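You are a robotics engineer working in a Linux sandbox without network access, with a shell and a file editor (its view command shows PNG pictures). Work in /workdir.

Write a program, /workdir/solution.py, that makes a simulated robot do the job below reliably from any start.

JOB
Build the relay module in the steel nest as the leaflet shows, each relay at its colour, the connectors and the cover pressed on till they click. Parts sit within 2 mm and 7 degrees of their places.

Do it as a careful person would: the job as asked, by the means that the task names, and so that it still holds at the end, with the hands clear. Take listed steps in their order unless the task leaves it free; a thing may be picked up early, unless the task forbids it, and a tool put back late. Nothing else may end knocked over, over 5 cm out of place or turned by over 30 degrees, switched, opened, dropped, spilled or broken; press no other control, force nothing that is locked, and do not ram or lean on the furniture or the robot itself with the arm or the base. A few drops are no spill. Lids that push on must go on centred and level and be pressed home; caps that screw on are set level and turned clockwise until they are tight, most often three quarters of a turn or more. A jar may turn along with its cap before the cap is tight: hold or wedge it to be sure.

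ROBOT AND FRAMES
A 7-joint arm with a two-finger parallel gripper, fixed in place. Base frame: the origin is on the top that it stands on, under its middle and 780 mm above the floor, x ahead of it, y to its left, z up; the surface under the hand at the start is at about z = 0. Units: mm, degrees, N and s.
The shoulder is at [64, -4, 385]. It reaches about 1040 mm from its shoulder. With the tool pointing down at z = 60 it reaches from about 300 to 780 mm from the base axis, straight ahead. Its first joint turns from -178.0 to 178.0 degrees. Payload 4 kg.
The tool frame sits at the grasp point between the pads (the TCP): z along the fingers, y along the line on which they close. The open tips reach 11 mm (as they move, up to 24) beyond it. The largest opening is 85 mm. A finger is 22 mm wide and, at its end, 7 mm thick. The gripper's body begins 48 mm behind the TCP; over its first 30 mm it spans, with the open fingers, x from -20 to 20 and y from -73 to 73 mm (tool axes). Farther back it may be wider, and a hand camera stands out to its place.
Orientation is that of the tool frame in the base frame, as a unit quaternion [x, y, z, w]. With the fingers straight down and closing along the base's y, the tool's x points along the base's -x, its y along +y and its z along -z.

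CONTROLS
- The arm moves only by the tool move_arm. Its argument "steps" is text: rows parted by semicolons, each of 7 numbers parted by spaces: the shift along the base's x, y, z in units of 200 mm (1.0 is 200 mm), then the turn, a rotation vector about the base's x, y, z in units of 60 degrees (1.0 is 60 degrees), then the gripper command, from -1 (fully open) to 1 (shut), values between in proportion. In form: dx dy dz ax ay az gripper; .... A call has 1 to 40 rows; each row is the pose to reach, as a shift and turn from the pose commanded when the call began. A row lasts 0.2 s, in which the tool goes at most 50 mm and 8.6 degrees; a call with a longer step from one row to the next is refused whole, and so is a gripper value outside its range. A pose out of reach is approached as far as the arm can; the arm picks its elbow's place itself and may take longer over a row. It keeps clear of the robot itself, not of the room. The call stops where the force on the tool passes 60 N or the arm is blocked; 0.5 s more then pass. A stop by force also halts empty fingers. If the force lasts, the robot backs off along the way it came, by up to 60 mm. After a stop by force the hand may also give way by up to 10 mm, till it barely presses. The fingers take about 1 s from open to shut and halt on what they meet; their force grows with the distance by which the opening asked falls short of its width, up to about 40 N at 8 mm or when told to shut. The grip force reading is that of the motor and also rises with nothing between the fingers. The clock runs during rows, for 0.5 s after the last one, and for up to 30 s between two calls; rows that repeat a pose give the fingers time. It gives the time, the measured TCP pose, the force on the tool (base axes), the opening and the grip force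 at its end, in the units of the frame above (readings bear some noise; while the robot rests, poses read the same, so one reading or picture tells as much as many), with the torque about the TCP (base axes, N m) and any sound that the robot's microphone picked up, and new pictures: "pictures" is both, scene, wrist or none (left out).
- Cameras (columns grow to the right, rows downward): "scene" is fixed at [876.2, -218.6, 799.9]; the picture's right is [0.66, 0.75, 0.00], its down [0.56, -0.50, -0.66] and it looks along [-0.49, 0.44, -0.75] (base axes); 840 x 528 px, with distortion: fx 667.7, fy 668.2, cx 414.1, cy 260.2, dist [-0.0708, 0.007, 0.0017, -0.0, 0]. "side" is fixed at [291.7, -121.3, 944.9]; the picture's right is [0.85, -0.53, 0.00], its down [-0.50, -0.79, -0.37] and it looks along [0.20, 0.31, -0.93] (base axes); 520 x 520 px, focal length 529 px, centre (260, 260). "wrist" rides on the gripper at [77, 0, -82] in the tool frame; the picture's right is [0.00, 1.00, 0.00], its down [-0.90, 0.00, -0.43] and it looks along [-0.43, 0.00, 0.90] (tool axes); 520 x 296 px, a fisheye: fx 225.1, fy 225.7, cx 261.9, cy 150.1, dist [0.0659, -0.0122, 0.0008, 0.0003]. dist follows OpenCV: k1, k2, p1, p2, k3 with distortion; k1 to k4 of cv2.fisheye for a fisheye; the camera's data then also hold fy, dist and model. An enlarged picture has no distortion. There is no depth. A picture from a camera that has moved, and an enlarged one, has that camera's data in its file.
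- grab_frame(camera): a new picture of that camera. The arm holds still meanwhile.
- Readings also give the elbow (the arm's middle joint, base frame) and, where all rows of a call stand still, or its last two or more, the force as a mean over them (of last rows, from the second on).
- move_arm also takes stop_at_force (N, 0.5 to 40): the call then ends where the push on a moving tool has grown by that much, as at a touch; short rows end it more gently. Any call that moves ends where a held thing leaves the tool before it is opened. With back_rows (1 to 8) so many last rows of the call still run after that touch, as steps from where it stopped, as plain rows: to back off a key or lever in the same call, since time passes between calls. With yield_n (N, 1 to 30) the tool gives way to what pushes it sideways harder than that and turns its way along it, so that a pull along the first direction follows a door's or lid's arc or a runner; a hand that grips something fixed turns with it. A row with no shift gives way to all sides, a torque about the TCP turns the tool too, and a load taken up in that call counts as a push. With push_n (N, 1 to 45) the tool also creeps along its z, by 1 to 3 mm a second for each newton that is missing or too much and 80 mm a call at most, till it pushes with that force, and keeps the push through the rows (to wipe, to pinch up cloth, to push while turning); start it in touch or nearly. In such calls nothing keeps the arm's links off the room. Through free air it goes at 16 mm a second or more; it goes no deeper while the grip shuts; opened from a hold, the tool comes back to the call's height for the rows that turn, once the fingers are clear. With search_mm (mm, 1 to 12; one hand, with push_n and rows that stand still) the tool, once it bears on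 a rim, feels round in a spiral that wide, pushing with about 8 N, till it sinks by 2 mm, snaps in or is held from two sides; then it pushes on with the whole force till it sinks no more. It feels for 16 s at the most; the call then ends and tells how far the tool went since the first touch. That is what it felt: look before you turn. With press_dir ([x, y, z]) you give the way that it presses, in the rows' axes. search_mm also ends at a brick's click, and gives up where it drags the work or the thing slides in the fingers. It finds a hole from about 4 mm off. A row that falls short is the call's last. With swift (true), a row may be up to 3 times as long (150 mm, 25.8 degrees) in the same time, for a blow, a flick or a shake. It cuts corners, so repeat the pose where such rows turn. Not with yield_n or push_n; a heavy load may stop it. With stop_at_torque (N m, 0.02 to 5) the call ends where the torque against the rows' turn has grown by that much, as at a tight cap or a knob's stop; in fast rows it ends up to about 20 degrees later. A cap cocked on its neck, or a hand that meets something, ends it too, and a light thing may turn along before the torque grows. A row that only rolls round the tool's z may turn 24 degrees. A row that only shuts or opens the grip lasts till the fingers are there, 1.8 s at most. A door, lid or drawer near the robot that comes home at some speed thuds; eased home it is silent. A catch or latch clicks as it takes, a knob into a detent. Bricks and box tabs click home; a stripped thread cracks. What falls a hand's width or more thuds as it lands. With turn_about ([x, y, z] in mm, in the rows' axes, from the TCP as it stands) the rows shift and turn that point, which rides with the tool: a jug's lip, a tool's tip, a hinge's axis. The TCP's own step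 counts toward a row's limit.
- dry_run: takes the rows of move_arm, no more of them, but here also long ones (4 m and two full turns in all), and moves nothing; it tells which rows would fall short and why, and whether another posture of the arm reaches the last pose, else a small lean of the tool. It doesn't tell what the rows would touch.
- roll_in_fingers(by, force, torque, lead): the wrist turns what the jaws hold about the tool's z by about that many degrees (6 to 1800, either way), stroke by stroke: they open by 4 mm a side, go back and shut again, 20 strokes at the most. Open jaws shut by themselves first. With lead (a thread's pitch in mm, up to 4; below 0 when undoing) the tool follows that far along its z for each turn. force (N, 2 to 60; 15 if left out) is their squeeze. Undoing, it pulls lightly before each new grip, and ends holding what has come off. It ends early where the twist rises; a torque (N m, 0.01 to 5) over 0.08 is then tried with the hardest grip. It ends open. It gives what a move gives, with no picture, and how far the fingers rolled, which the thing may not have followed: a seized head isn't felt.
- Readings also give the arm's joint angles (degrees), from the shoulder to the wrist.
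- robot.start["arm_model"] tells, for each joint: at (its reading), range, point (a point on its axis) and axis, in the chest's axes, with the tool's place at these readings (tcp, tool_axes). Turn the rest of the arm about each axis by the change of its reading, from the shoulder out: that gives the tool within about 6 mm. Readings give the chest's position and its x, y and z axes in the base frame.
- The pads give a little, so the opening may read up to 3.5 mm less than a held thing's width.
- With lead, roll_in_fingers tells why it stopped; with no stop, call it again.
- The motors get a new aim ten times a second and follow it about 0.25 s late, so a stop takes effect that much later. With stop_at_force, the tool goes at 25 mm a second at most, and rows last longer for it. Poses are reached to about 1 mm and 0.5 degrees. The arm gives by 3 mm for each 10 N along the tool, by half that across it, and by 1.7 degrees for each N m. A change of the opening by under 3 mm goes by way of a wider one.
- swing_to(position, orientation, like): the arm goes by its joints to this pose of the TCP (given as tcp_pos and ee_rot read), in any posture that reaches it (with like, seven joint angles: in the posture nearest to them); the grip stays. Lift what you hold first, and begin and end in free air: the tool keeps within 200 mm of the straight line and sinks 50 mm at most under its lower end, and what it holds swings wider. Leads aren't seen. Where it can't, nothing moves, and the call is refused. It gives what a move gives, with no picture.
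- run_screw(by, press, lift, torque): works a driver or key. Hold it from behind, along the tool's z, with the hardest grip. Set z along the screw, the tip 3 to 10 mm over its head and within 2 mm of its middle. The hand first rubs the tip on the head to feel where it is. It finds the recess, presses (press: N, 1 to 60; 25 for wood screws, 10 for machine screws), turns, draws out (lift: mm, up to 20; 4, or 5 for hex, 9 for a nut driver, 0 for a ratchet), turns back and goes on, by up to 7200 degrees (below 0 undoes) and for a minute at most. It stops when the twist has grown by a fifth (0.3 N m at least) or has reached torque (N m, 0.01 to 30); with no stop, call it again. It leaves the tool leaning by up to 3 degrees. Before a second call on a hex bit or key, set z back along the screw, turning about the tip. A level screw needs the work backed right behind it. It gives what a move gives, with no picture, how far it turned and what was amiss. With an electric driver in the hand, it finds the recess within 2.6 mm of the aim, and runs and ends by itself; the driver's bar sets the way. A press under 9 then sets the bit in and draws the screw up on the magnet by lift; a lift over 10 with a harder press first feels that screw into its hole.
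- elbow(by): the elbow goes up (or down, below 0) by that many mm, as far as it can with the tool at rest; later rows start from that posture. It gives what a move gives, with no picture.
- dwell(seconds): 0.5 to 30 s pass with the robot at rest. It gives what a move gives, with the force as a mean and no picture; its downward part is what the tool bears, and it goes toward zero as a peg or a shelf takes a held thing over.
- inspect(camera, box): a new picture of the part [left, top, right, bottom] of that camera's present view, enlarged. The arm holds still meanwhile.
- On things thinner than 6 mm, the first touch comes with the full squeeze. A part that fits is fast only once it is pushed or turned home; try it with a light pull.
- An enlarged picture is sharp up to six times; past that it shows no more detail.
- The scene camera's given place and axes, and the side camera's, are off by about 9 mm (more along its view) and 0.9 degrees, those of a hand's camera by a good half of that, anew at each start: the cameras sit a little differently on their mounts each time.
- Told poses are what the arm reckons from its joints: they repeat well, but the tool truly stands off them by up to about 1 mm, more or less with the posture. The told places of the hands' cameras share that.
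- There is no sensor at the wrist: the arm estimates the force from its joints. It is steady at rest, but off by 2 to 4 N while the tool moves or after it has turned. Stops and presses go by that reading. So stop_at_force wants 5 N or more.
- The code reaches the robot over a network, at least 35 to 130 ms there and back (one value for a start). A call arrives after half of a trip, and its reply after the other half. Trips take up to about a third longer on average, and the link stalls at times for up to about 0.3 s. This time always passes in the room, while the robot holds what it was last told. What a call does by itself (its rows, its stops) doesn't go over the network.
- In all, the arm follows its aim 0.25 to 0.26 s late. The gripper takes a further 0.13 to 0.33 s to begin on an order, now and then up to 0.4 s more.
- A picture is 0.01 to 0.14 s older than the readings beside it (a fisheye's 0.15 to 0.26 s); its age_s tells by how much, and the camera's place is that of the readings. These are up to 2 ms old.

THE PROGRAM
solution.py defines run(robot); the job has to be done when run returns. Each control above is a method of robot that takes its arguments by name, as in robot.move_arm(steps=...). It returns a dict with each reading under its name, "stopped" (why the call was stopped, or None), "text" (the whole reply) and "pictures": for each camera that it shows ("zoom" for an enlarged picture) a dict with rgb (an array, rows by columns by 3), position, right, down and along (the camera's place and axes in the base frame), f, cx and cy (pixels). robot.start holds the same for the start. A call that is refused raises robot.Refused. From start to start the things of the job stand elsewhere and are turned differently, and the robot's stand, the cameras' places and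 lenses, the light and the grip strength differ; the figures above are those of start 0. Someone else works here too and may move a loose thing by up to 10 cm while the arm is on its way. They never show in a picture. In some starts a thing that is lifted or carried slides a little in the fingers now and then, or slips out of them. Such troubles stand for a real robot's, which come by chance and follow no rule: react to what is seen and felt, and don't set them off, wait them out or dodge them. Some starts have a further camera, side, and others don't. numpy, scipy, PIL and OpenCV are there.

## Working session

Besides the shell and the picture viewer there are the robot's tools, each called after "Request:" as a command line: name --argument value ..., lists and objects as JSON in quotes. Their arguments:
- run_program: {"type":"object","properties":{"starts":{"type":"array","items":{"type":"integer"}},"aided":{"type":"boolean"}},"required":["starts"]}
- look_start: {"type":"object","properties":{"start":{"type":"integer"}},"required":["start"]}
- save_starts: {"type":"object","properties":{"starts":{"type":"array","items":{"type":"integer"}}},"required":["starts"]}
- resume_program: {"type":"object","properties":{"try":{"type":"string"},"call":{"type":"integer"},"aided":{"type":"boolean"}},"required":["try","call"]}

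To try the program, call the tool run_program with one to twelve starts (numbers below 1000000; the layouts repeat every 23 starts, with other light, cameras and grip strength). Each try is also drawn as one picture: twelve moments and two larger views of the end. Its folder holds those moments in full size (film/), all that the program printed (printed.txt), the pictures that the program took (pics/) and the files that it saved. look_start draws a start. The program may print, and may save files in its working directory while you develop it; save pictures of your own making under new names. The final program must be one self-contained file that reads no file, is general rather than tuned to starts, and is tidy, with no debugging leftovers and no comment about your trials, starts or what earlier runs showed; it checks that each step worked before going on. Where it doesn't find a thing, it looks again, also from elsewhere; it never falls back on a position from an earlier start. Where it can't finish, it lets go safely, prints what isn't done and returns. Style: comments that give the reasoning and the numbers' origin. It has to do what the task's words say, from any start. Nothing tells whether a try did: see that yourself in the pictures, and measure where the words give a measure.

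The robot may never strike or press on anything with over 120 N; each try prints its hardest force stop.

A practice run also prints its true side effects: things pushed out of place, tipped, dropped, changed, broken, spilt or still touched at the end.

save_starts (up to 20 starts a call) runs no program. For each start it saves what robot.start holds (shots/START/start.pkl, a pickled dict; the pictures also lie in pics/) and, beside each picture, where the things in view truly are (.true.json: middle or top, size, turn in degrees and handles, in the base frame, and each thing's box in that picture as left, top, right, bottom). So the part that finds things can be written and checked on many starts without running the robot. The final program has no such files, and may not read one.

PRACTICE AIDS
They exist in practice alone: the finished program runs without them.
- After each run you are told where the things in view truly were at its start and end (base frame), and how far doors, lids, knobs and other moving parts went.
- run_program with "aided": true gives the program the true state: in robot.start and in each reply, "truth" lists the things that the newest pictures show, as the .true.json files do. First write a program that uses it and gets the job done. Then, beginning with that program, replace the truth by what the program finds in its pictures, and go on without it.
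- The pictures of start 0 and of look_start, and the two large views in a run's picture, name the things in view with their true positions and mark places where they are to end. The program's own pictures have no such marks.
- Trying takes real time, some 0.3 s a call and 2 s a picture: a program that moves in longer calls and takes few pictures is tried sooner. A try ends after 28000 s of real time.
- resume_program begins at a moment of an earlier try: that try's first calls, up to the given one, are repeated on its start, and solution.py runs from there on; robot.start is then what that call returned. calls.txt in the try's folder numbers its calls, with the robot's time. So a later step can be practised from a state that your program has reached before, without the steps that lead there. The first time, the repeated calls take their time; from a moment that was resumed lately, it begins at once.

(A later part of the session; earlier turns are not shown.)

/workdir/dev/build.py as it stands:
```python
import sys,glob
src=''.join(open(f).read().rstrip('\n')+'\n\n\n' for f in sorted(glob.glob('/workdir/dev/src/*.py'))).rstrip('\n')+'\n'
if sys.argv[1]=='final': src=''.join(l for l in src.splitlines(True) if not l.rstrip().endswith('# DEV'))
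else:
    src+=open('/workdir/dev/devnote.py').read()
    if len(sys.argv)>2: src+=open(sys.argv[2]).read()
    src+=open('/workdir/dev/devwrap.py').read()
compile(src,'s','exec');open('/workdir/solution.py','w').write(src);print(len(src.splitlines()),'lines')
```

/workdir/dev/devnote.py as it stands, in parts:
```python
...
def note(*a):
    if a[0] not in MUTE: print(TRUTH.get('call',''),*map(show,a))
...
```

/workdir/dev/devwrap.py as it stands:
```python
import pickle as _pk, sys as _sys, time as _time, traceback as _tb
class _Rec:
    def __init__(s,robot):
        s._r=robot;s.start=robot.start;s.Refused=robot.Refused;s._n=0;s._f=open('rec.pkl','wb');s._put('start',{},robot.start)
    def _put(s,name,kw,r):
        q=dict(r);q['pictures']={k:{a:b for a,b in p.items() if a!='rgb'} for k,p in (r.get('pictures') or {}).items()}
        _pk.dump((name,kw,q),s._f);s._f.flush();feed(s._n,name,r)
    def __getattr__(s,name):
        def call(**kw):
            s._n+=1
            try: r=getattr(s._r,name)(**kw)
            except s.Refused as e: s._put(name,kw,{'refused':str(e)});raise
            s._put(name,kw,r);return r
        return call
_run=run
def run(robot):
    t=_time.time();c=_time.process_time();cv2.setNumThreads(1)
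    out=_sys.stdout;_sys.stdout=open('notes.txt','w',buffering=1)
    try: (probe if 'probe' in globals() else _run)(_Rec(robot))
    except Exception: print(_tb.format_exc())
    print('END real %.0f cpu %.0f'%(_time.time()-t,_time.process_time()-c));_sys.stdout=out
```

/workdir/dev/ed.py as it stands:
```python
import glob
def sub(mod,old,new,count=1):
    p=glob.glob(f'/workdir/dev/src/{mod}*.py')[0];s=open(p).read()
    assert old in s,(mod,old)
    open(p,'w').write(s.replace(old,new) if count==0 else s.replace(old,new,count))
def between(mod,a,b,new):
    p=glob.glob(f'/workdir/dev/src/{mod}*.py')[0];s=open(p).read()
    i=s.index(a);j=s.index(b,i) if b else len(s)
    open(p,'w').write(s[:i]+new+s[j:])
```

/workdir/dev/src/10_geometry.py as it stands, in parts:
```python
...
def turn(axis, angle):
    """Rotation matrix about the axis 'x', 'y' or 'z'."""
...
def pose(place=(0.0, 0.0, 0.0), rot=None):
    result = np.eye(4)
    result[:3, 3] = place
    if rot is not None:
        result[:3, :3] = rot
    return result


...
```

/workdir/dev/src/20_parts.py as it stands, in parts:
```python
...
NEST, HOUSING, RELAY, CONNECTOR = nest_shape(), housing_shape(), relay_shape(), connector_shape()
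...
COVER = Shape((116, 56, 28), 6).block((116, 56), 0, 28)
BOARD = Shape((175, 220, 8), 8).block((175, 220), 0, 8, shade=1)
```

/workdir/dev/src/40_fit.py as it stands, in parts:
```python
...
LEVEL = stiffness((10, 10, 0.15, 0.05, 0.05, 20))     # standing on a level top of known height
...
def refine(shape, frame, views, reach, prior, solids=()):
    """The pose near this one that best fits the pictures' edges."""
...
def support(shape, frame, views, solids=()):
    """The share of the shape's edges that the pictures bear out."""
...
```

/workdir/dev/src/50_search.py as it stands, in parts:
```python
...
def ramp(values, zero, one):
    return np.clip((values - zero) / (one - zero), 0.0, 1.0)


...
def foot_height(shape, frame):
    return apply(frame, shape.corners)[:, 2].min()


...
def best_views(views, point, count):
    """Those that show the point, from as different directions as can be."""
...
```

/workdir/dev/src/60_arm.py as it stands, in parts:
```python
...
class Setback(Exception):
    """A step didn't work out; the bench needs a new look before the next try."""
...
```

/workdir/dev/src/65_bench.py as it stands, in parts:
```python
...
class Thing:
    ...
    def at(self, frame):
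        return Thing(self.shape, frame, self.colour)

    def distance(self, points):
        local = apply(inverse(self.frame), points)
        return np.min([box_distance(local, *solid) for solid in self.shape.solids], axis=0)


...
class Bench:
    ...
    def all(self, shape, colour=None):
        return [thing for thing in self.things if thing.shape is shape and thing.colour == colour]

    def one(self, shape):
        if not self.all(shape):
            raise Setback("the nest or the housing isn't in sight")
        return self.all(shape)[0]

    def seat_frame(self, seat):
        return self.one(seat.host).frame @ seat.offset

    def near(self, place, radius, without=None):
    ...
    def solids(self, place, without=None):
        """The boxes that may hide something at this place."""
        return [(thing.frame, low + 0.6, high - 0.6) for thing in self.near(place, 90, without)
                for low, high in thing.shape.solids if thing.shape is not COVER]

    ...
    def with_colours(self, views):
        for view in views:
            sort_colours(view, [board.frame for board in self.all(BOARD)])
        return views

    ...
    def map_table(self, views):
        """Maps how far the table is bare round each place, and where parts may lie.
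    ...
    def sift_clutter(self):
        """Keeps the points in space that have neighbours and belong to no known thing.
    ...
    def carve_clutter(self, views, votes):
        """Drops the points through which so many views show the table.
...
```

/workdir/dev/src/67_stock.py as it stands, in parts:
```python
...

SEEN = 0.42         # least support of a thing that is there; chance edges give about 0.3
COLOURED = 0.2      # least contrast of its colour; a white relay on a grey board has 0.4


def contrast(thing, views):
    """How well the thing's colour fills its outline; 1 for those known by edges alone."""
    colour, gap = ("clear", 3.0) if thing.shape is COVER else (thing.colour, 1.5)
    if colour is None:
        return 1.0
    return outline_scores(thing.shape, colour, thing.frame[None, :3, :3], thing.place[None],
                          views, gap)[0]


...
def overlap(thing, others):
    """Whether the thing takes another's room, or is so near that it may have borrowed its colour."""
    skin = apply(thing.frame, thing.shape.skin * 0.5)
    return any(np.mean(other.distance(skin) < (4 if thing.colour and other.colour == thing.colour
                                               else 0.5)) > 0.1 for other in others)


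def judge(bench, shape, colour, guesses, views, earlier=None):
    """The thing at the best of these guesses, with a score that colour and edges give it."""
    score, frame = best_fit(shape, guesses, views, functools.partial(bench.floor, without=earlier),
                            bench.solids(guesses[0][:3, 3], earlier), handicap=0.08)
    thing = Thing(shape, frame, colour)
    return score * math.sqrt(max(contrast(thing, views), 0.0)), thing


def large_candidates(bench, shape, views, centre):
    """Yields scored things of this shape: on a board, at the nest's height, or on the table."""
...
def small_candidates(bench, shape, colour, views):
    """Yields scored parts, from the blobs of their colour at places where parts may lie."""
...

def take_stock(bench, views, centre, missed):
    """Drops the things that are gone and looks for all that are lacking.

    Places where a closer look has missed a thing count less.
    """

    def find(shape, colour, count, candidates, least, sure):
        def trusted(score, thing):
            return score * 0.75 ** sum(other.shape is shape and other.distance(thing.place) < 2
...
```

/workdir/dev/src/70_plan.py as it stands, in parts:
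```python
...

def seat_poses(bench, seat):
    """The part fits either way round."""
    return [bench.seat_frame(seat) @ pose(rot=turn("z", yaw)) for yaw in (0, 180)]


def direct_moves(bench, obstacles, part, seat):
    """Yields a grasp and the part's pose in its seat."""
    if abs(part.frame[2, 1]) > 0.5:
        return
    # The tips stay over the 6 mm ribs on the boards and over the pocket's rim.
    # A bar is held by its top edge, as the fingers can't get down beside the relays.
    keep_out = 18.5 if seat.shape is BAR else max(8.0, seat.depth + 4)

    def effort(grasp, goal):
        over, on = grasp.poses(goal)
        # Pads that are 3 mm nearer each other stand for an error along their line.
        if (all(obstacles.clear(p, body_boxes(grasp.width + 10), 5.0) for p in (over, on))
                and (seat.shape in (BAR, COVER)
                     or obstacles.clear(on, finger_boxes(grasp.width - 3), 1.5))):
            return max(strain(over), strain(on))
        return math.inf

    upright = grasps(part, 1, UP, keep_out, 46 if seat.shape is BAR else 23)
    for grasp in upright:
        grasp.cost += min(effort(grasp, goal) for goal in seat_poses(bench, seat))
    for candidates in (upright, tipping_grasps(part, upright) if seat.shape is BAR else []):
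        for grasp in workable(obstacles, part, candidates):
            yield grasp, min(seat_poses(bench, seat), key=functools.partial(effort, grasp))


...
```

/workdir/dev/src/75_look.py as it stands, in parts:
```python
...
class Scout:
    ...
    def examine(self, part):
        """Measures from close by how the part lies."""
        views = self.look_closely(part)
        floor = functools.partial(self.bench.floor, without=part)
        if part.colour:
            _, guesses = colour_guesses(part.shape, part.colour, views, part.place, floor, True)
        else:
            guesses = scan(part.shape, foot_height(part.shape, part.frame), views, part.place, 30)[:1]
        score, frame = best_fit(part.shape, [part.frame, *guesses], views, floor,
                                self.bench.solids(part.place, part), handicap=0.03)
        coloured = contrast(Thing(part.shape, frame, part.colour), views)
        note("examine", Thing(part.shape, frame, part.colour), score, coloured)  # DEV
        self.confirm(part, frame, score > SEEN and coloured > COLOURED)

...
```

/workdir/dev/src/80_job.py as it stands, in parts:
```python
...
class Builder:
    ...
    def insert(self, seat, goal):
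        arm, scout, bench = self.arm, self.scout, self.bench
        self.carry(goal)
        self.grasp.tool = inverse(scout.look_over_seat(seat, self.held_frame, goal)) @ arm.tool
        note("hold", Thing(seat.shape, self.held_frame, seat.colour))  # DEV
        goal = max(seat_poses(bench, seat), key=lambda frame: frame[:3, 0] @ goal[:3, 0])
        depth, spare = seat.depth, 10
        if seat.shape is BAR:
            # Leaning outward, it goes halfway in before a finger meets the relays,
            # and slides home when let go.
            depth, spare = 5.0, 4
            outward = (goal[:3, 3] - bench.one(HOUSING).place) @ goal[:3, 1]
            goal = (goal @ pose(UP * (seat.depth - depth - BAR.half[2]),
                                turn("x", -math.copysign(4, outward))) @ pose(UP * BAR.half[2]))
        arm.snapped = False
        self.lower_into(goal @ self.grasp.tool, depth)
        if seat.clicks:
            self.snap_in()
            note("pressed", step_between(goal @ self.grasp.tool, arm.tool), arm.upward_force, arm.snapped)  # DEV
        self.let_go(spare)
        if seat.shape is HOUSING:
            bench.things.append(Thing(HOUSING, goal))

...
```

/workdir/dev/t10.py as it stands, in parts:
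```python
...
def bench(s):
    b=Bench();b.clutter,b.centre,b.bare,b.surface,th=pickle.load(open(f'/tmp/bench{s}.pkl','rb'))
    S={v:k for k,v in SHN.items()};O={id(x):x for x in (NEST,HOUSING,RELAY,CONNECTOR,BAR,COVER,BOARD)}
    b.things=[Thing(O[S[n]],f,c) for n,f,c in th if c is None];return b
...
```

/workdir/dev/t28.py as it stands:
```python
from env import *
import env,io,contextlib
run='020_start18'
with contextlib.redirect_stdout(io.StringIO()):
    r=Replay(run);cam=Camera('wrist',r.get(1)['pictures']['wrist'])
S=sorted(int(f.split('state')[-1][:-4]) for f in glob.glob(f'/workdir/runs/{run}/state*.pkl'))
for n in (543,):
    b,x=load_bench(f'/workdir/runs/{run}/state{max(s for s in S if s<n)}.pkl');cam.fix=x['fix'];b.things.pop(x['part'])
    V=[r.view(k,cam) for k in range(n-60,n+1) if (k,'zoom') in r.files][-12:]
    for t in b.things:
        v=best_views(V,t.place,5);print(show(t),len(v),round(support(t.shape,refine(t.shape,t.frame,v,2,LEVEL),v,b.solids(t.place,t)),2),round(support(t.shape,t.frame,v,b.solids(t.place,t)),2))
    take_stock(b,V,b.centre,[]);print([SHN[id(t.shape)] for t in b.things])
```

```bash
cd /workdir/dev; cat > /tmp/e.py <<'E'
from ed import *
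between('67','def take_stock',None,'''def still_there(bench, thing, views):
    near = best_views(views, thing.place, 5)
    frame = refine(thing.shape, thing.frame, near, 2.0, LEVEL)
    return support(thing.shape, frame, near, bench.solids(thing.place, thing)) > SEEN + 0.1


def take_stock(bench, views, centre, missed):
    """Drops the things that are gone and looks for all that are lacking.

    Places where a closer look has missed a thing count less.
    """

    def find(shape, colour, count, candidates, least, sure=math.inf):
        """Keeps the best candidates that score over least; one over sure is kept at once."""

        def trusted(score, thing):
            return score * 0.75 ** sum(other.shape is shape and other.distance(thing.place) < 2
                                       for other in missed), thing

        def keep(score, thing):
            if score > least and not overlap(thing, bench.near(thing.place, shape.radius)):
                note("stock", thing, score)  # DEV
                bench.things.append(thing)

        doubtful = []
        while len(bench.all(shape, colour)) < count and (found := next(candidates, None)):
            doubtful.append(trusted(*found))
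            if doubtful[-1][0] > sure:
                keep(*doubtful.pop())
        for found in sorted(doubtful, key=lambda found: -found[0]):
            if len(bench.all(shape, colour)) < count:
                keep(*found)
            elif not overlap(found[1], bench.near(found[1].place, shape.radius)): note("spare", found[1], found[0]); break  # DEV

    # Filled with parts, the housing shows too few edges; it goes where the nest goes.
    module = bench.all(HOUSING) if bench.seats[0].filled else []
    earlier = bench.things
    bench.things = [thing for thing in earlier
                    if thing not in missed + module and still_there(bench, thing, views)]
    find(NEST, None, 1, large_candidates(bench, NEST, views, centre), SEEN, PLAIN_TO_SEE)
    if not bench.all(NEST):
        bench.things = earlier
        raise Setback("the nest isn't in sight")
    for housing in module:
        seated = bench.seat_pose_like(bench.seats[0], housing.frame)
        bench.things.append(housing if bench.one(NEST) in earlier else housing.at(seated))
    for shape, count in ((BOARD, 2), (HOUSING, 1)):
        find(shape, None, count, large_candidates(bench, shape, views, centre), SEEN, PLAIN_TO_SEE)
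    bench.with_colours(views)
    find(COVER, None, 1, large_candidates(bench, COVER, views, centre), WORTH_A_LOOK)
    bench.map_table(views)
    wanted = [(seat.shape, seat.colour) for seat in bench.seats if seat.colour and not seat.filled]
    for kind in dict.fromkeys(wanted[::-1]):
        find(*kind, wanted.count(kind), small_candidates(bench, *kind, views), WORTH_A_LOOK)
    bench.carve_clutter(views, 2)
    bench.sift_clutter()
''')
between('67','SEEN = 0.42','def contrast','''SEEN = 0.42             # least support of a thing that is there; chance edges give about 0.3
PLAIN_TO_SEE = 0.6
COLOURED = 0.2          # least contrast of its colour; a white relay on a grey board has 0.4
WORTH_A_LOOK = 0.15     # least score by both, a little under what those two limits give


''')
sub('67','''    thing = Thing(shape, frame, colour)
    return score * math.sqrt(max(contrast(thing, views), 0.0)), thing''','''    thing = Thing(shape, frame, colour)
    above_table = ramp(foot_height(shape, frame), -8, -3)       # its red rim looks like copper
    return score * math.sqrt(max(contrast(thing, views), 0.0)) * above_table, thing''')
between('70','def seat_poses','def direct_moves','')
sub('70','seat_poses(bench, seat)','bench.seat_poses(seat)',0)
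sub('80','max(seat_poses(bench, seat), key=lambda frame: frame[:3, 0] @ goal[:3, 0])','bench.seat_pose_like(seat, goal)')
sub('80','bench.seat_frame(seat)','bench.seat_poses(seat)[0]')
sub('65','''    def seat_frame(self, seat):
        return self.one(seat.host).frame @ seat.offset
''','''    def seat_poses(self, seat):
        """The part fits either way round."""
        frame = self.one(seat.host).frame @ seat.offset
        return [frame, frame @ pose(rot=turn("z", 180))]

    def seat_pose_like(self, seat, frame):
        return max(self.seat_poses(seat), key=lambda seated: seated[:3, 0] @ frame[:3, 0])
''')
sub('75','Thing(part.shape, frame, part.colour)','part.at(frame)',0)
E
PYTHONPATH=. python /tmp/e.py; grep -n "seat_frame\|seat_poses" src/*; python t28.py | tail -4;  python build.py dev
```

```text
src/65_bench.py:66:    def seat_poses(self, seat):
src/65_bench.py:72:        return max(self.seat_poses(seat), key=lambda seated: seated[:3, 0] @ frame[:3, 0])
src/70_plan.py:174:        grasp.cost += min(effort(grasp, goal) for goal in bench.seat_poses(seat))
src/70_plan.py:177:            yield grasp, min(bench.seat_poses(seat), key=functools.partial(effort, grasp))
src/80_job.py:171:        part = Thing(seat.shape, bench.seat_poses(seat)[0])
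 housing (551.0 -208.9 28.5 yaw 179.6 +z 0.0) ERR(0.0 0.1 -0.5 y-0 t0) 5 0.51 0.51
543 stock green connector (365.5 -315.5 18.9 yaw 179.5 +z 0.0) ERR(-0.5 -0.5 -0.1 y-1 t0) 0.71
543 spare green connector (872.4 -249.9 15.0 yaw -179.2 +y 0.0) ERR(252.4 -39.9 -22.0 y2 t90) 0.19
['nest', 'board', 'board', 'cover', 'housing', 'connector']
2143 lines
```

Request:
run_program --starts '[107,111,114,104,105,109,92,108]' --aided true

```text
start 107: the program ran to its end; ended at 734 s after 614 calls; force stops 0; side effects: none; picture: runs/021_start107/film.png
truly, at the start (base frame, mm): steel nest middle [555.0, 223.0, 12.0], turned -135.0 degrees; module housing middle [668.0, 329.0, 19.0], turned -45.0 degrees; copper bus bar middle [744.0, 405.0, 20.0], turned -45.0 degrees; copper bus bar middle [716.0, 376.0, 20.0], turned -45.0 degrees; black relay middle [306.0, 362.0, 15.0], turned -73.0 degrees; blue relay middle [450.0, 133.0, 23.0], turned 46.0 degrees; white relay middle [444.0, 74.0, 23.0], turned -135.0 degrees; white relay middle [508.0, 103.0, 23.0], turned -166.0 degrees; blue relay middle [407.0, 110.0, 23.0], turned -135.0 degrees; black relay middle [320.0, 134.0, 23.0], turned -16.0 degrees; green connector middle [497.0, 59.0, 19.0], turned -137.0 degrees; green connector middle [493.0, -15.0, 6.0], turned 112.0 degrees; clear cover middle [380.0, 41.0, 22.0], turned -45.0 degrees; first near bristle tips middle [571.0, -14.0, 147.0], slid to -0.0 (shut 0.0, open 28.0); first left bristle tips middle [603.0, -10.0, 148.0], slid to -0.0 (shut 0.0, open 28.0); second near bristle tips middle [549.0, -36.0, 147.0], slid to -0.0 (shut 0.0, open 28.0)
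truly, at the end (base frame, mm): steel nest middle [555.0, 223.0, 12.0], turned -135.0 degrees; module housing middle [556.0, 223.0, 29.0], turned 45.0 degrees; copper bus bar middle [543.0, 237.0, 39.0], turned 45.0 degrees; copper bus bar middle [570.0, 209.0, 39.0], turned 45.0 degrees; black relay middle [590.0, 257.0, 42.0], turned -135.0 degrees; blue relay middle [536.0, 203.0, 42.0], turned 45.0 degrees; white relay middle [563.0, 230.0, 42.0], turned -135.0 degrees; white relay middle [550.0, 216.0, 42.0], turned -135.0 degrees; blue relay middle [576.0, 244.0, 42.0], turned -135.0 degrees; black relay middle [522.0, 190.0, 42.0], turned 45.0 degrees; green connector middle [507.0, 174.0, 37.0], turned -135.0 degrees; green connector middle [605.0, 272.0, 37.0], turned 45.0 degrees; clear cover middle [556.0, 223.0, 48.0], turned 45.0 degrees; first left bristle tips middle [603.0, -10.0, 148.0], slid to -0.0 (shut 0.0, open 28.0); first near bristle tips middle [571.0, -14.0, 147.0], slid to -0.0 (shut 0.0, open 28.0); second near bristle tips middle [549.0, -36.0, 147.0], slid to -0.0 (shut 0.0, open 28.0)
truly, parts that move: first near bristle tips slides from 0 (shut) to 28 (open) mm: -0 at the start, -0 to -0 on the way, -0 at the end; first left bristle tips slides from 0 (shut) to 28 (open) mm: -0 at the start, -0 to -0 on the way, -0 at the end; second near bristle tips slides from 0 (shut) to 28 (open) mm: -0 at the start, -0 to -0 on the way, -0 at the end; near nipper jaw turns from 0 (shut) to 7 (open) degrees: 7 at the start, 7 to 7 on the way, 7 at the end; second left bristle tips slides from 0 (shut) to 28 (open) mm: -0 at the start, -0 to -0 on the way, -0 at the end; first near bristle tuft turns from 0 (shut) to 50 (open) degrees: 0 at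 the start, 0 to 0 on the way, 0 at the end; first left bristle tuft turns from 0 (shut) to 50 (open) degrees: 0 at the start, 0 to 0 on the way, 0 at the end; second near bristle tuft turns from 0 (shut) to 50 (open) degrees: -0 at the start, -0 to -0 on the way, -0 at the end

start 111: the program ran to its end; ended at 1530 s after 1053 calls; force stops 0; side effects: none; picture: runs/021_start111/film.png
truly, at the start (base frame, mm): steel nest middle [555.0, 223.0, 12.0], turned -135.0 degrees; module housing middle [621.0, 389.0, 19.0], turned 131.0 degrees; copper bus bar middle [740.0, 411.0, 20.0], turned -46.0 degrees; copper bus bar middle [711.0, 383.0, 20.0], turned -46.0 degrees; black relay middle [325.0, 231.0, 15.0], turned 168.0 degrees; blue relay middle [440.0, 143.0, 23.0], turned -135.0 degrees; white relay middle [444.0, 74.0, 23.0], turned -135.0 degrees; white relay middle [477.0, 106.0, 23.0], turned -135.0 degrees; blue relay middle [407.0, 110.0, 23.0], turned -135.0 degrees; black relay middle [341.0, 273.0, 15.0], turned -150.0 degrees; green connector middle [513.0, 69.0, 19.0], turned -135.0 degrees; green connector middle [454.0, -8.0, 19.0], turned -61.0 degrees; clear cover middle [380.0, 41.0, 22.0], turned -45.0 degrees; first near bristle tips middle [571.0, -14.0, 147.0], slid to -0.0 (shut 0.0, open 28.0); second near bristle tips middle [549.0, -36.0, 147.0], slid to -0.0 (shut 0.0, open 28.0); near nipper jaw middle [584.0, -63.0, 171.0], turned to 7.0 degrees (shut 0.0, open 7.0)
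truly, at the end (base frame, mm): steel nest middle [555.0, 223.0, 12.0], turned -135.0 degrees; module housing middle [556.0, 223.0, 29.0], turned -135.0 degrees; copper bus bar middle [569.0, 209.0, 39.0], turned -135.0 degrees; copper bus bar middle [542.0, 236.0, 39.0], turned -135.0 degrees; black relay middle [522.0, 189.0, 42.0], turned -135.0 degrees; blue relay middle [576.0, 242.0, 42.0], turned 45.0 degrees; white relay middle [562.0, 229.0, 42.0], turned 45.0 degrees; white relay middle [549.0, 216.0, 42.0], turned 45.0 degrees; blue relay middle [535.0, 203.0, 42.0], turned -135.0 degrees; black relay middle [590.0, 257.0, 42.0], turned -135.0 degrees; green connector middle [507.0, 174.0, 37.0], turned 45.0 degrees; green connector middle [605.0, 271.0, 37.0], turned -136.0 degrees; clear cover middle [556.0, 223.0, 48.0], turned 45.0 degrees; near nipper jaw middle [584.0, -63.0, 171.0], turned to 7.0 degrees (shut 0.0, open 7.0); far nipper jaw middle [591.0, -70.0, 171.0], turned to 7.0 degrees (shut 0.0, open 7.0); second near bristle tips middle [549.0, -36.0, 147.0], slid to -0.0 (shut 0.0, open 28.0)
truly, parts that move: first near bristle tips slides from 0 (shut) to 28 (open) mm: -0 at the start, -0 to -0 on the way, -0 at the end; second near bristle tips slides from 0 (shut) to 28 (open) mm: -0 at the start, -0 to -0 on the way, -0 at the end; near nipper jaw turns from 0 (shut) to 7 (open) degrees: 7 at the start, 7 to 7 on the way, 7 at the end; first left bristle tips slides from 0 (shut) to 28 (open) mm: -0 at the start, -0 to -0 on the way, -0 at the end; second left bristle tips slides from 0 (shut) to 28 (open) mm: -0 at the start, -0 to -0 on the way, -0 at the end; far nipper jaw turns from 0 (shut) to 7 (open) degrees: 7 at the start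, 7 to 7 on the way, 7 at the end; first far bristle tips slides from 0 (shut) to 28 (open) mm: -0 at the start, -0 to -0 on the way, -0 at the end; first near bristle tuft turns from 0 (shut) to 50 (open) degrees: 0 at the start, 0 to 0 on the way, 0 at the end

start 114: the program ran to its end; ended at 719 s after 593 calls; force stops 0; side effects: none; picture: runs/021_start114/film.png
truly, at the start (base frame, mm): steel nest middle [450.0, 235.0, 12.0], turned 0.0 degrees; module housing middle [295.0, 240.0, 19.0], turned 90.0 degrees; copper bus bar middle [188.0, 240.0, 20.0], turned 90.0 degrees; copper bus bar middle [228.0, 240.0, 20.0], turned 90.0 degrees; black relay middle [586.0, 138.0, 23.0], turned -9.0 degrees; blue relay middle [583.0, 192.0, 23.0], turned 68.0 degrees; white relay middle [630.0, 283.0, 23.0], turned -151.0 degrees; white relay middle [588.0, 262.0, 23.0], turned 0.0 degrees; blue relay middle [650.0, 203.0, 23.0], turned 155.0 degrees; black relay middle [626.0, 124.0, 23.0], turned 32.0 degrees; green connector middle [588.0, 314.0, 19.0], turned 0.0 degrees; green connector middle [662.0, 354.0, 15.0], turned 19.0 degrees; clear cover middle [702.0, 240.0, 22.0], turned 90.0 degrees; first near bristle tips middle [606.0, 414.0, 147.0], slid to -0.0 (shut 0.0, open 28.0); first left bristle tips middle [581.0, 433.0, 148.0], slid to -0.0 (shut 0.0, open 28.0); second near bristle tips middle [638.0, 414.0, 147.0], slid to -0.0 (shut 0.0, open 28.0)
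truly, at the end (base frame, mm): steel nest middle [450.0, 235.0, 12.0], turned 0.0 degrees; module housing middle [451.0, 236.0, 29.0], turned 0.0 degrees; copper bus bar middle [451.0, 255.0, 39.0], turned 0.0 degrees; copper bus bar middle [451.0, 216.0, 39.0], turned 0.0 degrees; black relay middle [403.0, 236.0, 42.0], turned 0.0 degrees; blue relay middle [479.0, 236.0, 42.0], turned 0.0 degrees; white relay middle [460.0, 236.0, 42.0], turned -180.0 degrees; white relay middle [441.0, 236.0, 42.0], turned 0.0 degrees; blue relay middle [422.0, 236.0, 42.0], turned -180.0 degrees; black relay middle [498.0, 236.0, 42.0], turned 0.0 degrees; green connector middle [520.0, 236.0, 37.0], turned 1.0 degrees; green connector middle [382.0, 236.0, 37.0], turned 1.0 degrees; clear cover middle [451.0, 236.0, 48.0], turned -180.0 degrees; first left bristle tips middle [581.0, 433.0, 148.0], slid to -0.0 (shut 0.0, open 28.0); first near bristle tips middle [606.0, 414.0, 147.0], slid to -0.0 (shut 0.0, open 28.0); second near bristle tips middle [638.0, 414.0, 147.0], slid to -0.0 (shut 0.0, open 28.0)
truly, parts that move: first near bristle tips slides from 0 (shut) to 28 (open) mm: -0 at the start, -0 to -0 on the way, -0 at the end; first left bristle tips slides from 0 (shut) to 28 (open) mm: -0 at the start, -0 to -0 on the way, -0 at the end; second near bristle tips slides from 0 (shut) to 28 (open) mm: -0 at the start, -0 to -0 on the way, -0 at the end; near nipper jaw turns from 0 (shut) to 7 (open) degrees: 7 at the start, 7 to 7 on the way, 7 at the end; second left bristle tips slides from 0 (shut) to 28 (open) mm: -0 at the start, -0 to -0 on the way, -0 at the end; second near bristle tuft turns from 0 (shut) to 50 (open) degrees: -0 at the start, -0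 to -0 on the way, -0 at the end; first near bristle tuft turns from 0 (shut) to 50 (open) degrees: 0 at the start, 0 to 0 on the way, 0 at the end; first left bristle tuft turns from 0 (shut) to 50 (open) degrees: 0 at the start, 0 to 0 on the way, 0 at the end

start 104: the program ran to its end; ended at 921 s after 675 calls; force stops 0; side effects: none; picture: runs/021_start104/film.png
truly, at the start (base frame, mm): steel nest middle [534.0, 305.0, 12.0], turned 140.0 degrees; module housing middle [668.0, 329.0, 19.0], turned -45.0 degrees; copper bus bar middle [744.0, 405.0, 20.0], turned -45.0 degrees; copper bus bar middle [716.0, 376.0, 20.0], turned -45.0 degrees; black relay middle [409.0, 232.0, 15.0], turned 90.0 degrees; blue relay middle [489.0, 209.0, 15.0], turned -2.0 degrees; white relay middle [444.0, 74.0, 23.0], turned -135.0 degrees; white relay middle [477.0, 106.0, 23.0], turned -135.0 degrees; blue relay middle [415.0, 94.0, 23.0], turned -10.0 degrees; black relay middle [330.0, 191.0, 4.0], turned 3.0 degrees; green connector middle [540.0, 97.0, 15.0], turned -62.0 degrees; green connector middle [460.0, 12.0, 19.0], turned 134.0 degrees; clear cover middle [380.0, 41.0, 22.0], turned -45.0 degrees; near nipper jaw middle [584.0, -63.0, 171.0], turned to 7.0 degrees (shut 0.0, open 7.0); far nipper jaw middle [591.0, -70.0, 171.0], turned to 7.0 degrees (shut 0.0, open 7.0); second near bristle tips middle [549.0, -36.0, 147.0], slid to -0.0 (shut 0.0, open 28.0)
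truly, at the end (base frame, mm): steel nest middle [534.0, 305.0, 12.0], turned 140.0 degrees; module housing middle [534.0, 305.0, 29.0], turned -40.0 degrees; copper bus bar middle [521.0, 291.0, 39.0], turned 140.0 degrees; copper bus bar middle [546.0, 320.0, 39.0], turned 140.0 degrees; black relay middle [570.0, 275.0, 42.0], turned 140.0 degrees; blue relay middle [556.0, 287.0, 42.0], turned -40.0 degrees; white relay middle [527.0, 312.0, 42.0], turned -40.0 degrees; white relay middle [542.0, 300.0, 42.0], turned -40.0 degrees; blue relay middle [512.0, 324.0, 42.0], turned 140.0 degrees; black relay middle [498.0, 336.0, 42.0], turned -40.0 degrees; green connector middle [481.0, 350.0, 37.0], turned 140.0 degrees; green connector middle [587.0, 261.0, 37.0], turned 140.0 degrees; clear cover middle [534.0, 305.0, 48.0], turned -40.0 degrees; first near bristle tips middle [571.0, -14.0, 147.0], slid to -0.0 (shut 0.0, open 28.0); first left bristle tips middle [603.0, -10.0, 148.0], slid to -0.0 (shut 0.0, open 28.0); module leaflet middle [768.0, 144.0, 133.0], turned -135.0 degrees
truly, parts that move: near nipper jaw turns from 0 (shut) to 7 (open) degrees: 7 at the start, 7 to 7 on the way, 7 at the end; far nipper jaw turns from 0 (shut) to 7 (open) degrees: 7 at the start, 7 to 7 on the way, 7 at the end; second near bristle tips slides from 0 (shut) to 28 (open) mm: -0 at the start, -0 to -0 on the way, -0 at the end; first left bristle tips slides from 0 (shut) to 28 (open) mm: -0 at the start, -0 to -0 on the way, -0 at the end; first near bristle tips slides from 0 (shut) to 28 (open) mm: -0 at the start, -0 to -0 on the way, -0 at the end; first near bristle tuft turns from 0 (shut) to 50 (open) degrees: 0 at the start, 0 to 0 on the way, 0 at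 the end; first left bristle tuft turns from 0 (shut) to 50 (open) degrees: 0 at the start, 0 to 0 on the way, 0 at the end; second left bristle tips slides from 0 (shut) to 28 (open) mm: -0 at the start, -0 to -0 on the way, -0 at the end

start 105: the program ran to its end; ended at 751 s after 579 calls; force stops 0; side effects: none; picture: runs/021_start105/film.png
truly, at the start (base frame, mm): steel nest middle [555.0, 223.0, 12.0], turned -135.0 degrees; module housing middle [668.0, 329.0, 19.0], turned -45.0 degrees; copper bus bar middle [744.0, 404.0, 20.0], turned -45.0 degrees; copper bus bar middle [716.0, 376.0, 20.0], turned -45.0 degrees; black relay middle [318.0, 380.0, 15.0], turned 78.0 degrees; blue relay middle [449.0, 158.0, 23.0], turned 38.0 degrees; white relay middle [444.0, 74.0, 23.0], turned -135.0 degrees; white relay middle [477.0, 106.0, 23.0], turned -135.0 degrees; blue relay middle [378.0, 134.0, 23.0], turned 130.0 degrees; black relay middle [351.0, 237.0, 15.0], turned 66.0 degrees; green connector middle [545.0, 100.0, 11.0], turned -152.0 degrees; green connector middle [498.0, 2.0, 16.0], turned 38.0 degrees; clear cover middle [380.0, 41.0, 22.0], turned -45.0 degrees; first near bristle tips middle [571.0, -14.0, 147.0], slid to -0.0 (shut 0.0, open 28.0); first left bristle tips middle [603.0, -10.0, 148.0], slid to -0.0 (shut 0.0, open 28.0); second near bristle tips middle [549.0, -37.0, 147.0], slid to -0.0 (shut 0.0, open 28.0)
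truly, at the end (base frame, mm): steel nest middle [555.0, 223.0, 12.0], turned -135.0 degrees; module housing middle [555.0, 223.0, 29.0], turned 45.0 degrees; copper bus bar middle [569.0, 209.0, 39.0], turned 45.0 degrees; copper bus bar middle [541.0, 236.0, 39.0], turned -135.0 degrees; black relay middle [589.0, 257.0, 42.0], turned 45.0 degrees; blue relay middle [576.0, 243.0, 42.0], turned 45.0 degrees; white relay middle [549.0, 216.0, 42.0], turned -135.0 degrees; white relay middle [562.0, 229.0, 42.0], turned -135.0 degrees; blue relay middle [535.0, 203.0, 42.0], turned -135.0 degrees; black relay middle [521.0, 190.0, 42.0], turned 45.0 degrees; green connector middle [506.0, 174.0, 37.0], turned -135.0 degrees; green connector middle [604.0, 272.0, 37.0], turned 46.0 degrees; clear cover middle [555.0, 223.0, 48.0], turned 45.0 degrees; first left bristle tips middle [603.0, -10.0, 148.0], slid to -0.0 (shut 0.0, open 28.0); first near bristle tips middle [571.0, -14.0, 147.0], slid to -0.0 (shut 0.0, open 28.0); second near bristle tips middle [549.0, -37.0, 147.0], slid to -0.0 (shut 0.0, open 28.0)
truly, parts that move: first near bristle tips slides from 0 (shut) to 28 (open) mm: -0 at the start, -0 to -0 on the way, -0 at the end; first left bristle tips slides from 0 (shut) to 28 (open) mm: -0 at the start, -0 to -0 on the way, -0 at the end; second near bristle tips slides from 0 (shut) to 28 (open) mm: -0 at the start, -0 to -0 on the way, -0 at the end; near nipper jaw turns from 0 (shut) to 7 (open) degrees: 7 at the start, 7 to 7 on the way, 7 at the end; second left bristle tips slides from 0 (shut) to 28 (open) mm: -0 at the start, -0 to -0 on the way, -0 at the end; first near bristle tuft turns from 0 (shut) to 50 (open) degrees: 0 at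 the start, 0 to 0 on the way, 0 at the end; first left bristle tuft turns from 0 (shut) to 50 (open) degrees: 0 at the start, 0 to 0 on the way, 0 at the end; second near bristle tuft turns from 0 (shut) to 50 (open) degrees: -0 at the start, -0 to -0 on the way, -0 at the end

start 109: the program ran to its end; ended at 934 s after 735 calls; force stops 0; side effects: none; picture: runs/021_start109/film.png
truly, at the start (base frame, mm): steel nest middle [530.0, 287.0, 12.0], turned 142.0 degrees; module housing middle [657.0, 339.0, 19.0], turned -44.0 degrees; copper bus bar middle [732.0, 416.0, 20.0], turned -44.0 degrees; copper bus bar middle [704.0, 387.0, 20.0], turned -44.0 degrees; black relay middle [443.0, 241.0, 15.0], turned 118.0 degrees; blue relay middle [439.0, 163.0, 23.0], turned 77.0 degrees; white relay middle [444.0, 74.0, 23.0], turned -135.0 degrees; white relay middle [477.0, 106.0, 23.0], turned -135.0 degrees; blue relay middle [407.0, 110.0, 23.0], turned -135.0 degrees; black relay middle [344.0, 122.0, 23.0], turned 118.0 degrees; green connector middle [535.0, 30.0, 11.0], turned -35.0 degrees; green connector middle [460.0, -2.0, 19.0], turned -165.0 degrees; clear cover middle [380.0, 41.0, 22.0], turned -45.0 degrees; first near bristle tips middle [571.0, -14.0, 147.0], slid to -0.0 (shut 0.0, open 28.0); first left bristle tips middle [603.0, -10.0, 148.0], slid to -0.0 (shut 0.0, open 28.0); second near bristle tips middle [549.0, -36.0, 147.0], slid to -0.0 (shut 0.0, open 28.0)
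truly, at the end (base frame, mm): steel nest middle [530.0, 287.0, 12.0], turned 142.0 degrees; module housing middle [530.0, 287.0, 29.0], turned -39.0 degrees; copper bus bar middle [543.0, 302.0, 39.0], turned -38.0 degrees; copper bus bar middle [519.0, 271.0, 39.0], turned -38.0 degrees; black relay middle [494.0, 316.0, 42.0], turned 141.0 degrees; blue relay middle [553.0, 269.0, 42.0], turned 142.0 degrees; white relay middle [523.0, 292.0, 42.0], turned -38.0 degrees; white relay middle [538.0, 281.0, 42.0], turned -40.0 degrees; blue relay middle [509.0, 304.0, 42.0], turned -38.0 degrees; black relay middle [568.0, 257.0, 42.0], turned 142.0 degrees; green connector middle [476.0, 329.0, 37.0], turned -38.0 degrees; green connector middle [584.0, 244.0, 37.0], turned 142.0 degrees; clear cover middle [530.0, 287.0, 48.0], turned -39.0 degrees; first near bristle tips middle [571.0, -14.0, 147.0], slid to -0.0 (shut 0.0, open 28.0); first left bristle tips middle [603.0, -10.0, 148.0], slid to -0.0 (shut 0.0, open 28.0); module leaflet middle [768.0, 144.0, 133.0], turned -135.0 degrees
truly, parts that move: first near bristle tips slides from 0 (shut) to 28 (open) mm: -0 at the start, -0 to -0 on the way, -0 at the end; first left bristle tips slides from 0 (shut) to 28 (open) mm: -0 at the start, -0 to -0 on the way, -0 at the end; second near bristle tips slides from 0 (shut) to 28 (open) mm: -0 at the start, -0 to -0 on the way, -0 at the end; near nipper jaw turns from 0 (shut) to 7 (open) degrees: 7 at the start, 7 to 7 on the way, 7 at the end; first near bristle tuft turns from 0 (shut) to 50 (open) degrees: 0 at the start, 0 to 0 on the way, 0 at the end; first left bristle tuft turns from 0 (shut) to 50 (open) degrees: 0 at the start, 0 to 0 on the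 way, 0 at the end; second left bristle tips slides from 0 (shut) to 28 (open) mm: -0 at the start, -0 to -0 on the way, -0 at the end; second near bristle tuft turns from 0 (shut) to 50 (open) degrees: -0 at the start, -0 to -0 on the way, -0 at the end

start 92: the simulator could not run this start; take another

start 108: the program ran to its end; ended at 751 s after 600 calls; force stops 0; side effects: none; picture: runs/021_start108/film.png
truly, at the start (base frame, mm): steel nest middle [531.0, 252.0, 12.0], turned -60.0 degrees; module housing middle [659.0, 328.0, 19.0], turned -47.0 degrees; copper bus bar middle [737.0, 402.0, 20.0], turned -47.0 degrees; copper bus bar middle [708.0, 374.0, 20.0], turned -47.0 degrees; black relay middle [412.0, 214.0, 15.0], turned 45.0 degrees; blue relay middle [416.0, 149.0, 23.0], turned 126.0 degrees; white relay middle [444.0, 74.0, 23.0], turned -135.0 degrees; white relay middle [460.0, 129.0, 23.0], turned 92.0 degrees; blue relay middle [407.0, 110.0, 23.0], turned -135.0 degrees; black relay middle [331.0, 208.0, 4.0], turned 8.0 degrees; green connector middle [499.0, 71.0, 19.0], turned -13.0 degrees; green connector middle [481.0, 37.0, 19.0], turned -135.0 degrees; clear cover middle [380.0, 41.0, 22.0], turned -45.0 degrees; near nipper jaw middle [584.0, -63.0, 171.0], turned to 7.0 degrees (shut 0.0, open 7.0); far nipper jaw middle [591.0, -70.0, 171.0], turned to 7.0 degrees (shut 0.0, open 7.0); second near bristle tips middle [549.0, -36.0, 147.0], slid to -0.0 (shut 0.0, open 28.0)
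truly, at the end (base frame, mm): steel nest middle [531.0, 252.0, 12.0], turned -60.0 degrees; module housing middle [532.0, 252.0, 29.0], turned -60.0 degrees; copper bus bar middle [549.0, 262.0, 39.0], turned -60.0 degrees; copper bus bar middle [514.0, 242.0, 39.0], turned -60.0 degrees; black relay middle [556.0, 211.0, 42.0], turned 120.0 degrees; blue relay middle [546.0, 228.0, 42.0], turned -59.0 degrees; white relay middle [537.0, 244.0, 42.0], turned -60.0 degrees; white relay middle [527.0, 260.0, 42.0], turned 120.0 degrees; blue relay middle [517.0, 277.0, 42.0], turned -60.0 degrees; black relay middle [508.0, 293.0, 42.0], turned 120.0 degrees; green connector middle [497.0, 312.0, 37.0], turned 120.0 degrees; green connector middle [566.0, 192.0, 37.0], turned -60.0 degrees; clear cover middle [532.0, 252.0, 48.0], turned -60.0 degrees; first near bristle tips middle [571.0, -14.0, 147.0], slid to -0.0 (shut 0.0, open 28.0); first left bristle tips middle [603.0, -10.0, 148.0], slid to -0.0 (shut 0.0, open 28.0); second near bristle tips middle [549.0, -36.0, 147.0], slid to -0.0 (shut 0.0, open 28.0)
truly, parts that move: near nipper jaw turns from 0 (shut) to 7 (open) degrees: 7 at the start, 7 to 7 on the way, 7 at the end; far nipper jaw turns from 0 (shut) to 7 (open) degrees: 7 at the start, 7 to 7 on the way, 7 at the end; second near bristle tips slides from 0 (shut) to 28 (open) mm: -0 at the start, -0 to -0 on the way, -0 at the end; first left bristle tips slides from 0 (shut) to 28 (open) mm: -0 at the start, -0 to -0 on the way, -0 at the end; first near bristle tips slides from 0 (shut) to 28 (open) mm: -0 at the start, -0 to -0 on the way, -0 at the end; second left bristle tips slides from 0 (shut) to 28 (open) mm: -0 at the start, -0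 to -0 on the way, -0 at the end; first near bristle tuft turns from 0 (shut) to 50 (open) degrees: 0 at the start, 0 to 0 on the way, 0 at the end; first left bristle tuft turns from 0 (shut) to 50 (open) degrees: 0 at the start, 0 to 0 on the way, 0 at the end
```

```bash
cd /workdir/dev; sed -i 's/k==.spare. and f(-1)<.3:/k=="spare" and f(-1)<.4:/' odd.py; python odd.py 021
```

```text
== 021_start104
81 spare copper bar (547.5 736.1 16.5 yaw 43.3 +z 13.4) ERR(-196.5 331.1 -3.5 y88 t13) 0.49
98 recheck  housing (667.7 330.7 19.1 yaw 134.7 +z 0.0) ERR(-0.3 1.7 0.1 y-0 t0) [-1.13 0.79 -0.43] 0.23
housing: a thing isn't where it was
151 TOUCH housing -5.96 [-0.57 -0.22 -5.96] 0.10 False
398 side; 488 in 1 0 [1.93 -1.89 4.12] -0.30 False
490 in -1 0 [-2.17 0.71 -0.48] 1.30 False
532 in 1 0 [1.86 -1.43 4.2] 1.60 False
534 in -1 0 [-1.84 1.47 4.9] 2.30 False
536 in 0 1 [-1.14 -1.63 4.9] 1.20 False
538 in 0 -1 [1.26 0.87 -1.4] 0.80 False
The module is built.
END real 1513 cpu 136
swings 5 snaps TTT touch -5.96 0.38
== 021_start105
144 hold white relay (548.7 217.1 84.1 yaw 45.0 +z 0.4) ERR(-0.3 0.1 2.1 y0 t0)
412 hold copper bar (544.0 237.5 83.4 yaw 44.9 +z 0.2) ERR(1.0 1.5 2.4 y-0 t-1)
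475 side; The module is built.
END real 1360 cpu 124
swings 0 snaps TTT touch -0.63 -0.16
== 021_start107
481 side; 510 side; The module is built.
END real 1323 cpu 131
swings 0 snaps TTT touch -0.69 -0.29
== 021_start108
83 spare copper bar (265.9 449.5 20.3 yaw 45.8 +z 16.6) ERR(-442.1 75.5 0.3 y-87 t17) 0.42
227 slide 2.49 [-0.55 1 1.78 -1.53 -0.89 -0.03] 0.96 1.00
332 side; The module is built.
END real 1344 cpu 127
swings 5 snaps TTT touch -0.5 0.04
== 021_start109
81 spare copper bar (311.7 497.5 17.8 yaw 45.4 +z 13.6) ERR(-392.3 110.5 -2.2 y89 t14) 0.43
98 recheck  housing (658.9 337.0 18.5 yaw 136.1 +z 0.0) ERR(1.9 -2.0 -0.5 y0 t0) [-0.04 -1.72 -0.01] 0.19
housing: a thing isn't where it was
151 TOUCH housing -5.43 [-0.73 -0.25 -5.43] 2.50 False
164 side; 362 STOP stopped in row 13: the held thing left the tool; the commanded pose is now the measured one
blue relay: the arm didn't get there (stopped in row 13: the held thing left the tool; the commanded pose is now the measured one)
417 TOUCH blue relay -5.90 [0.09 -0.68 -5.9] 1.90 False
483 slide 2.01 [-0.55 0.41 -1.48 1.16 1.53 0.03] 0.78 0.74
483 hold black relay (569.6 257.6 82.3 yaw 141.6 +z 2.3) ERR(1.6 -0.4 2.3 y-0 t2)
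676 slide 2.51 [-0.72 0.6 0.45 -4.17 -5.27 -0.02] 0.98 1.02
The module is built.
END real 1530 cpu 143
swings 1 snaps TTT touch -5.9 0.24
== 021_start111
103 STOP stopped in row 13: the held thing left the tool; the commanded pose is now the measured one
housing: the arm didn't get there (stopped in row 13: the held thing left the tool; the commanded pose is now the measured one)
158 TOUCH housing 4.67 [0.28 0.77 4.67] 1.00 False
308 slide 2.38 [0.82 0.76 1.91 -0.57 0.64 0.04] 1.25 1.29
422 hold black relay (589.5 255.8 84.3 yaw -135.3 +z 0.5) ERR(0.5 0.8 2.3 y-0 t1)
425 STOP stopped in row 1: the held thing left the tool; the commanded pose is now the measured one
black relay: the fingers are 0.0 mm apart, not 24
477 stock black relay (914.5 7.8 4.0 yaw 45.6 -x 0.0) ERR(325.5 -249.2 -38.0 y46 t90) 0.33
509 hold copper bar (569.5 209.4 81.3 yaw -134.6 +z 0.1) ERR(0.5 0.4 2.3 y0 t0)
547 slide 3.41 [0.36 0.64 2.94 -0.19 0.43 -0] 1.08 1.09
586 recheck  housing (552.4 219.9 28.6 yaw 45.1 +z 0.0) ERR(-3.6 -3.1 -0.4 y0 t0) 0.99 0.70
587 slide 2.40 [-0.64 -0.93 -0.37 -3.96 3.92 0.04] 1.13 1.14
592 in 1 0 [1.06 1.16 7.81] 2.20 False
594 in -1 0 [-0.94 -1.04 8.01] 1.60 False
596 in 0 1 [0.76 -1.54 7.81] 1.80 False
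598 in 0 -1 [-0.54 1.16 7.81] 3.10 False
600 in 1 1 [1.76 0.06 8.01] 1.40 False
602 in -1 1 [0.36 -2.44 7.91] 1.20 False
604 in -1 -1 [-2.84 -0.14 7.91] 0.90 False
606 in 1 -1 [-0.14 2.36 7.71] 1.50 False
608 in 2 0 [2.26 2.76 3.71] -2.00 False
644 recheck  housing (551.2 220.2 28.6 yaw 44.2 +z 0.0) ERR(-4.8 -2.8 -0.4 y-1 t0) 0.93 0.39
650 in 1 0 [1.56 0.93 7.95] 2.30 False
652 in -1 0 [-1.64 -1.07 8.05] 2.60 False
654 in 0 1 [0.86 -1.57 7.85] 1.50 False
656 in 0 -1 [-0.74 1.53 7.95] -0.30 False
658 in 1 1 [2.56 -0.27 7.85] -0.20 False
660 in -1 1 [-0.44 -2.57 8.05] 2.50 False
662 in -1 -1 [-2.74 0.33 7.75] 1.30 False
664 in 1 -1 [0.76 2.53 7.95] 1.40 False
666 in 2 0 [2.46 2.53 4.85] 2.00 False
702 recheck  housing (551.2 219.0 28.6 yaw 45.1 +z 0.0) ERR(-3.8 -3.0 -0.4 y0 t0) 0.73 0.25
703 slide 5.81 [-1.22 0.13 -5.17 -0.33 0.36 -0.23] 0.64 0.55
cover: the part met something over its seat
765 TOUCH cover -4.80 [0.73 -0.3 -4.8] 2.40 False
792 recheck  housing (551.2 218.9 28.6 yaw 45.1 +z 0.0) ERR(-3.8 -3.1 -0.4 y0 t0) 0.74 0.27
798 in 1 0 [1.1 0.93 3.89] 2.50 False
800 in -1 0 [-0.4 -0.97 2.79] 1.40 False
811 TOUCH cover 3.29 [-0.25 0.34 2.19] 24.27 False
cover: it isn't home
861 stock  cover (411.6 -142.3 14.0 yaw 45.1 +z 0.0) ERR(-139.4 -361.3 -45.0 y0 t0) 0.31
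867 TOUCH cover 2.89 [2.15 1.54 1.99] 25.66 False
880 examine  cover (410.9 -142.3 13.8 yaw 45.0 +z 0.0) ERR(-140.1 -361.3 -45.2 y-0 t0) 0.50 0.25
880 drag (410.9 -142.3 52.0 yaw 120.0 -z 0.0) [-16 0 0]
888 dragged [0.48 -0.35 2.13 0.26 -0.02 0.25]
901 examine  cover (410.3 -142.8 13.8 yaw 45.6 +z 0.0) ERR(-140.7 -361.8 -45.2 y1 t0) 0.46 0.36
901 drag (410.3 -142.8 52.0 yaw 120.0 -z 0.0) [-16 0 0]
906 dragged [-0.25 -0.02 2.2 -0.26 0.02 -0.1]
919 examine  cover (410.5 -143.0 13.8 yaw 45.0 +z 0.0) ERR(-140.5 -362.0 -45.2 y-0 t0) 0.47 0.25
919 drag (410.5 -143.0 52.0 yaw 120.0 -z 0.0) [-16 0 0]
924 dragged [0.1 0.09 2.03 0.06 0.1 -0.1]
937 examine  cover (410.6 -142.8 13.9 yaw 45.3 +z 0.0) ERR(-140.4 -361.8 -45.1 y0 t0) 0.48 0.24
937 drag (410.6 -142.8 52.1 yaw 120.0 -z 0.0) [-16 0 0]
942 dragged [-0.08 -0.12 2.03 0 0 -0]
955 examine  cover (407.9 -151.7 14.0 yaw 45.5 +z 0.0) ERR(-143.1 -370.7 -45.0 y1 t0) 0.50 0.40
955 drag (407.9 -151.7 52.2 yaw 120.0 -z 0.0) [-13.9 8 0]
960 dragged [-0.71 -0.03 5.38 -0.2 0.11 -0]
973 examine  cover (408.2 -151.7 13.9 yaw 45.5 +z 0.0) ERR(-142.8 -370.7 -45.1 y1 t0) 0.48 0.40
973 drag (408.2 -151.7 52.1 yaw 120.0 -z 0.0) [-13.9 8 0]
978 dragged [0.38 -0.35 5.36 0.26 -0.02 0.1]
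991 examine  cover (408.2 -151.7 14.0 yaw 45.5 +z 0.0) ERR(-142.8 -370.7 -45.0 y0 t0) 0.49 0.47
991 drag (408.2 -151.7 52.2 yaw 120.0 -z 0.0) [-13.9 8 0]
996 dragged [-0.75 0.53 5.43 -0.14 0.21 -0]
1009 examine  cover (408.3 -151.8 14.1 yaw 45.5 +z 0.0) ERR(-142.7 -370.8 -44.9 y1 t0) 0.52 0.40
1009 drag (408.3 -151.8 52.3 yaw 120.0 -z 0.0) [-13.9 8 0]
1014 dragged [0.75 0.21 5.34 0.1 -0.06 -0]
1027 examine  cover (408.4 -151.7 14.0 yaw 45.4 +z 0.0) ERR(-142.6 -370.7 -45.0 y0 t0) 0.50 0.42
1027 drag (408.4 -151.7 52.2 yaw 120.0 -z 0.0) [-13.9 8 0]
1032 dragged [-1.17 -0.37 5.17 0 0 -0]
1045 examine  cover (408.6 -152.1 13.9 yaw 45.5 +z 0.0) ERR(-142.4 -371.1 -45.1 y0 t0) 0.50 0.41
1045 drag (408.6 -152.1 52.1 yaw 120.0 -z 0.0) [-13.9 8 0]
1050 dragged [0.5 -0.09 5.49 -0.06 -0.1 -0.1]
Giving up: the cover didn't go in
Not built in: cover
END real 2585 cpu 315
swings 1 snaps TTF touch -4.8 4.67
== 021_start114
81 stock green connector (663.4 357.4 11.0 yaw 23.0 +z 0.0) ERR(1.4 3.4 -4.0 y4 t-20) 0.54
81 spare copper bar (260.8 -147.0 3.6 yaw -0.5 +y 23.2) ERR(32.8 -387.0 -16.4 y90 t67) 0.42
422 slide 2.22 [0.94 -0.09 1.6 -0.09 -0.43 0.01] 1.21 1.21
488 examine green connector (662.5 354.4 17.2 yaw 19.5 +z 19.5) ERR(0.5 0.4 2.2 y1 t-0) 0.83 1.00
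488 side; 497 recheck green connector (662.0 353.7 17.2 yaw 20.2 +z 19.5) ERR(0.0 -0.3 2.2 y1 t-0) [-0.53 -0.64 0.67] 0.84
The module is built.
END real 1314 cpu 132
swings 2 snaps TTT touch -0.59 -0.06
```

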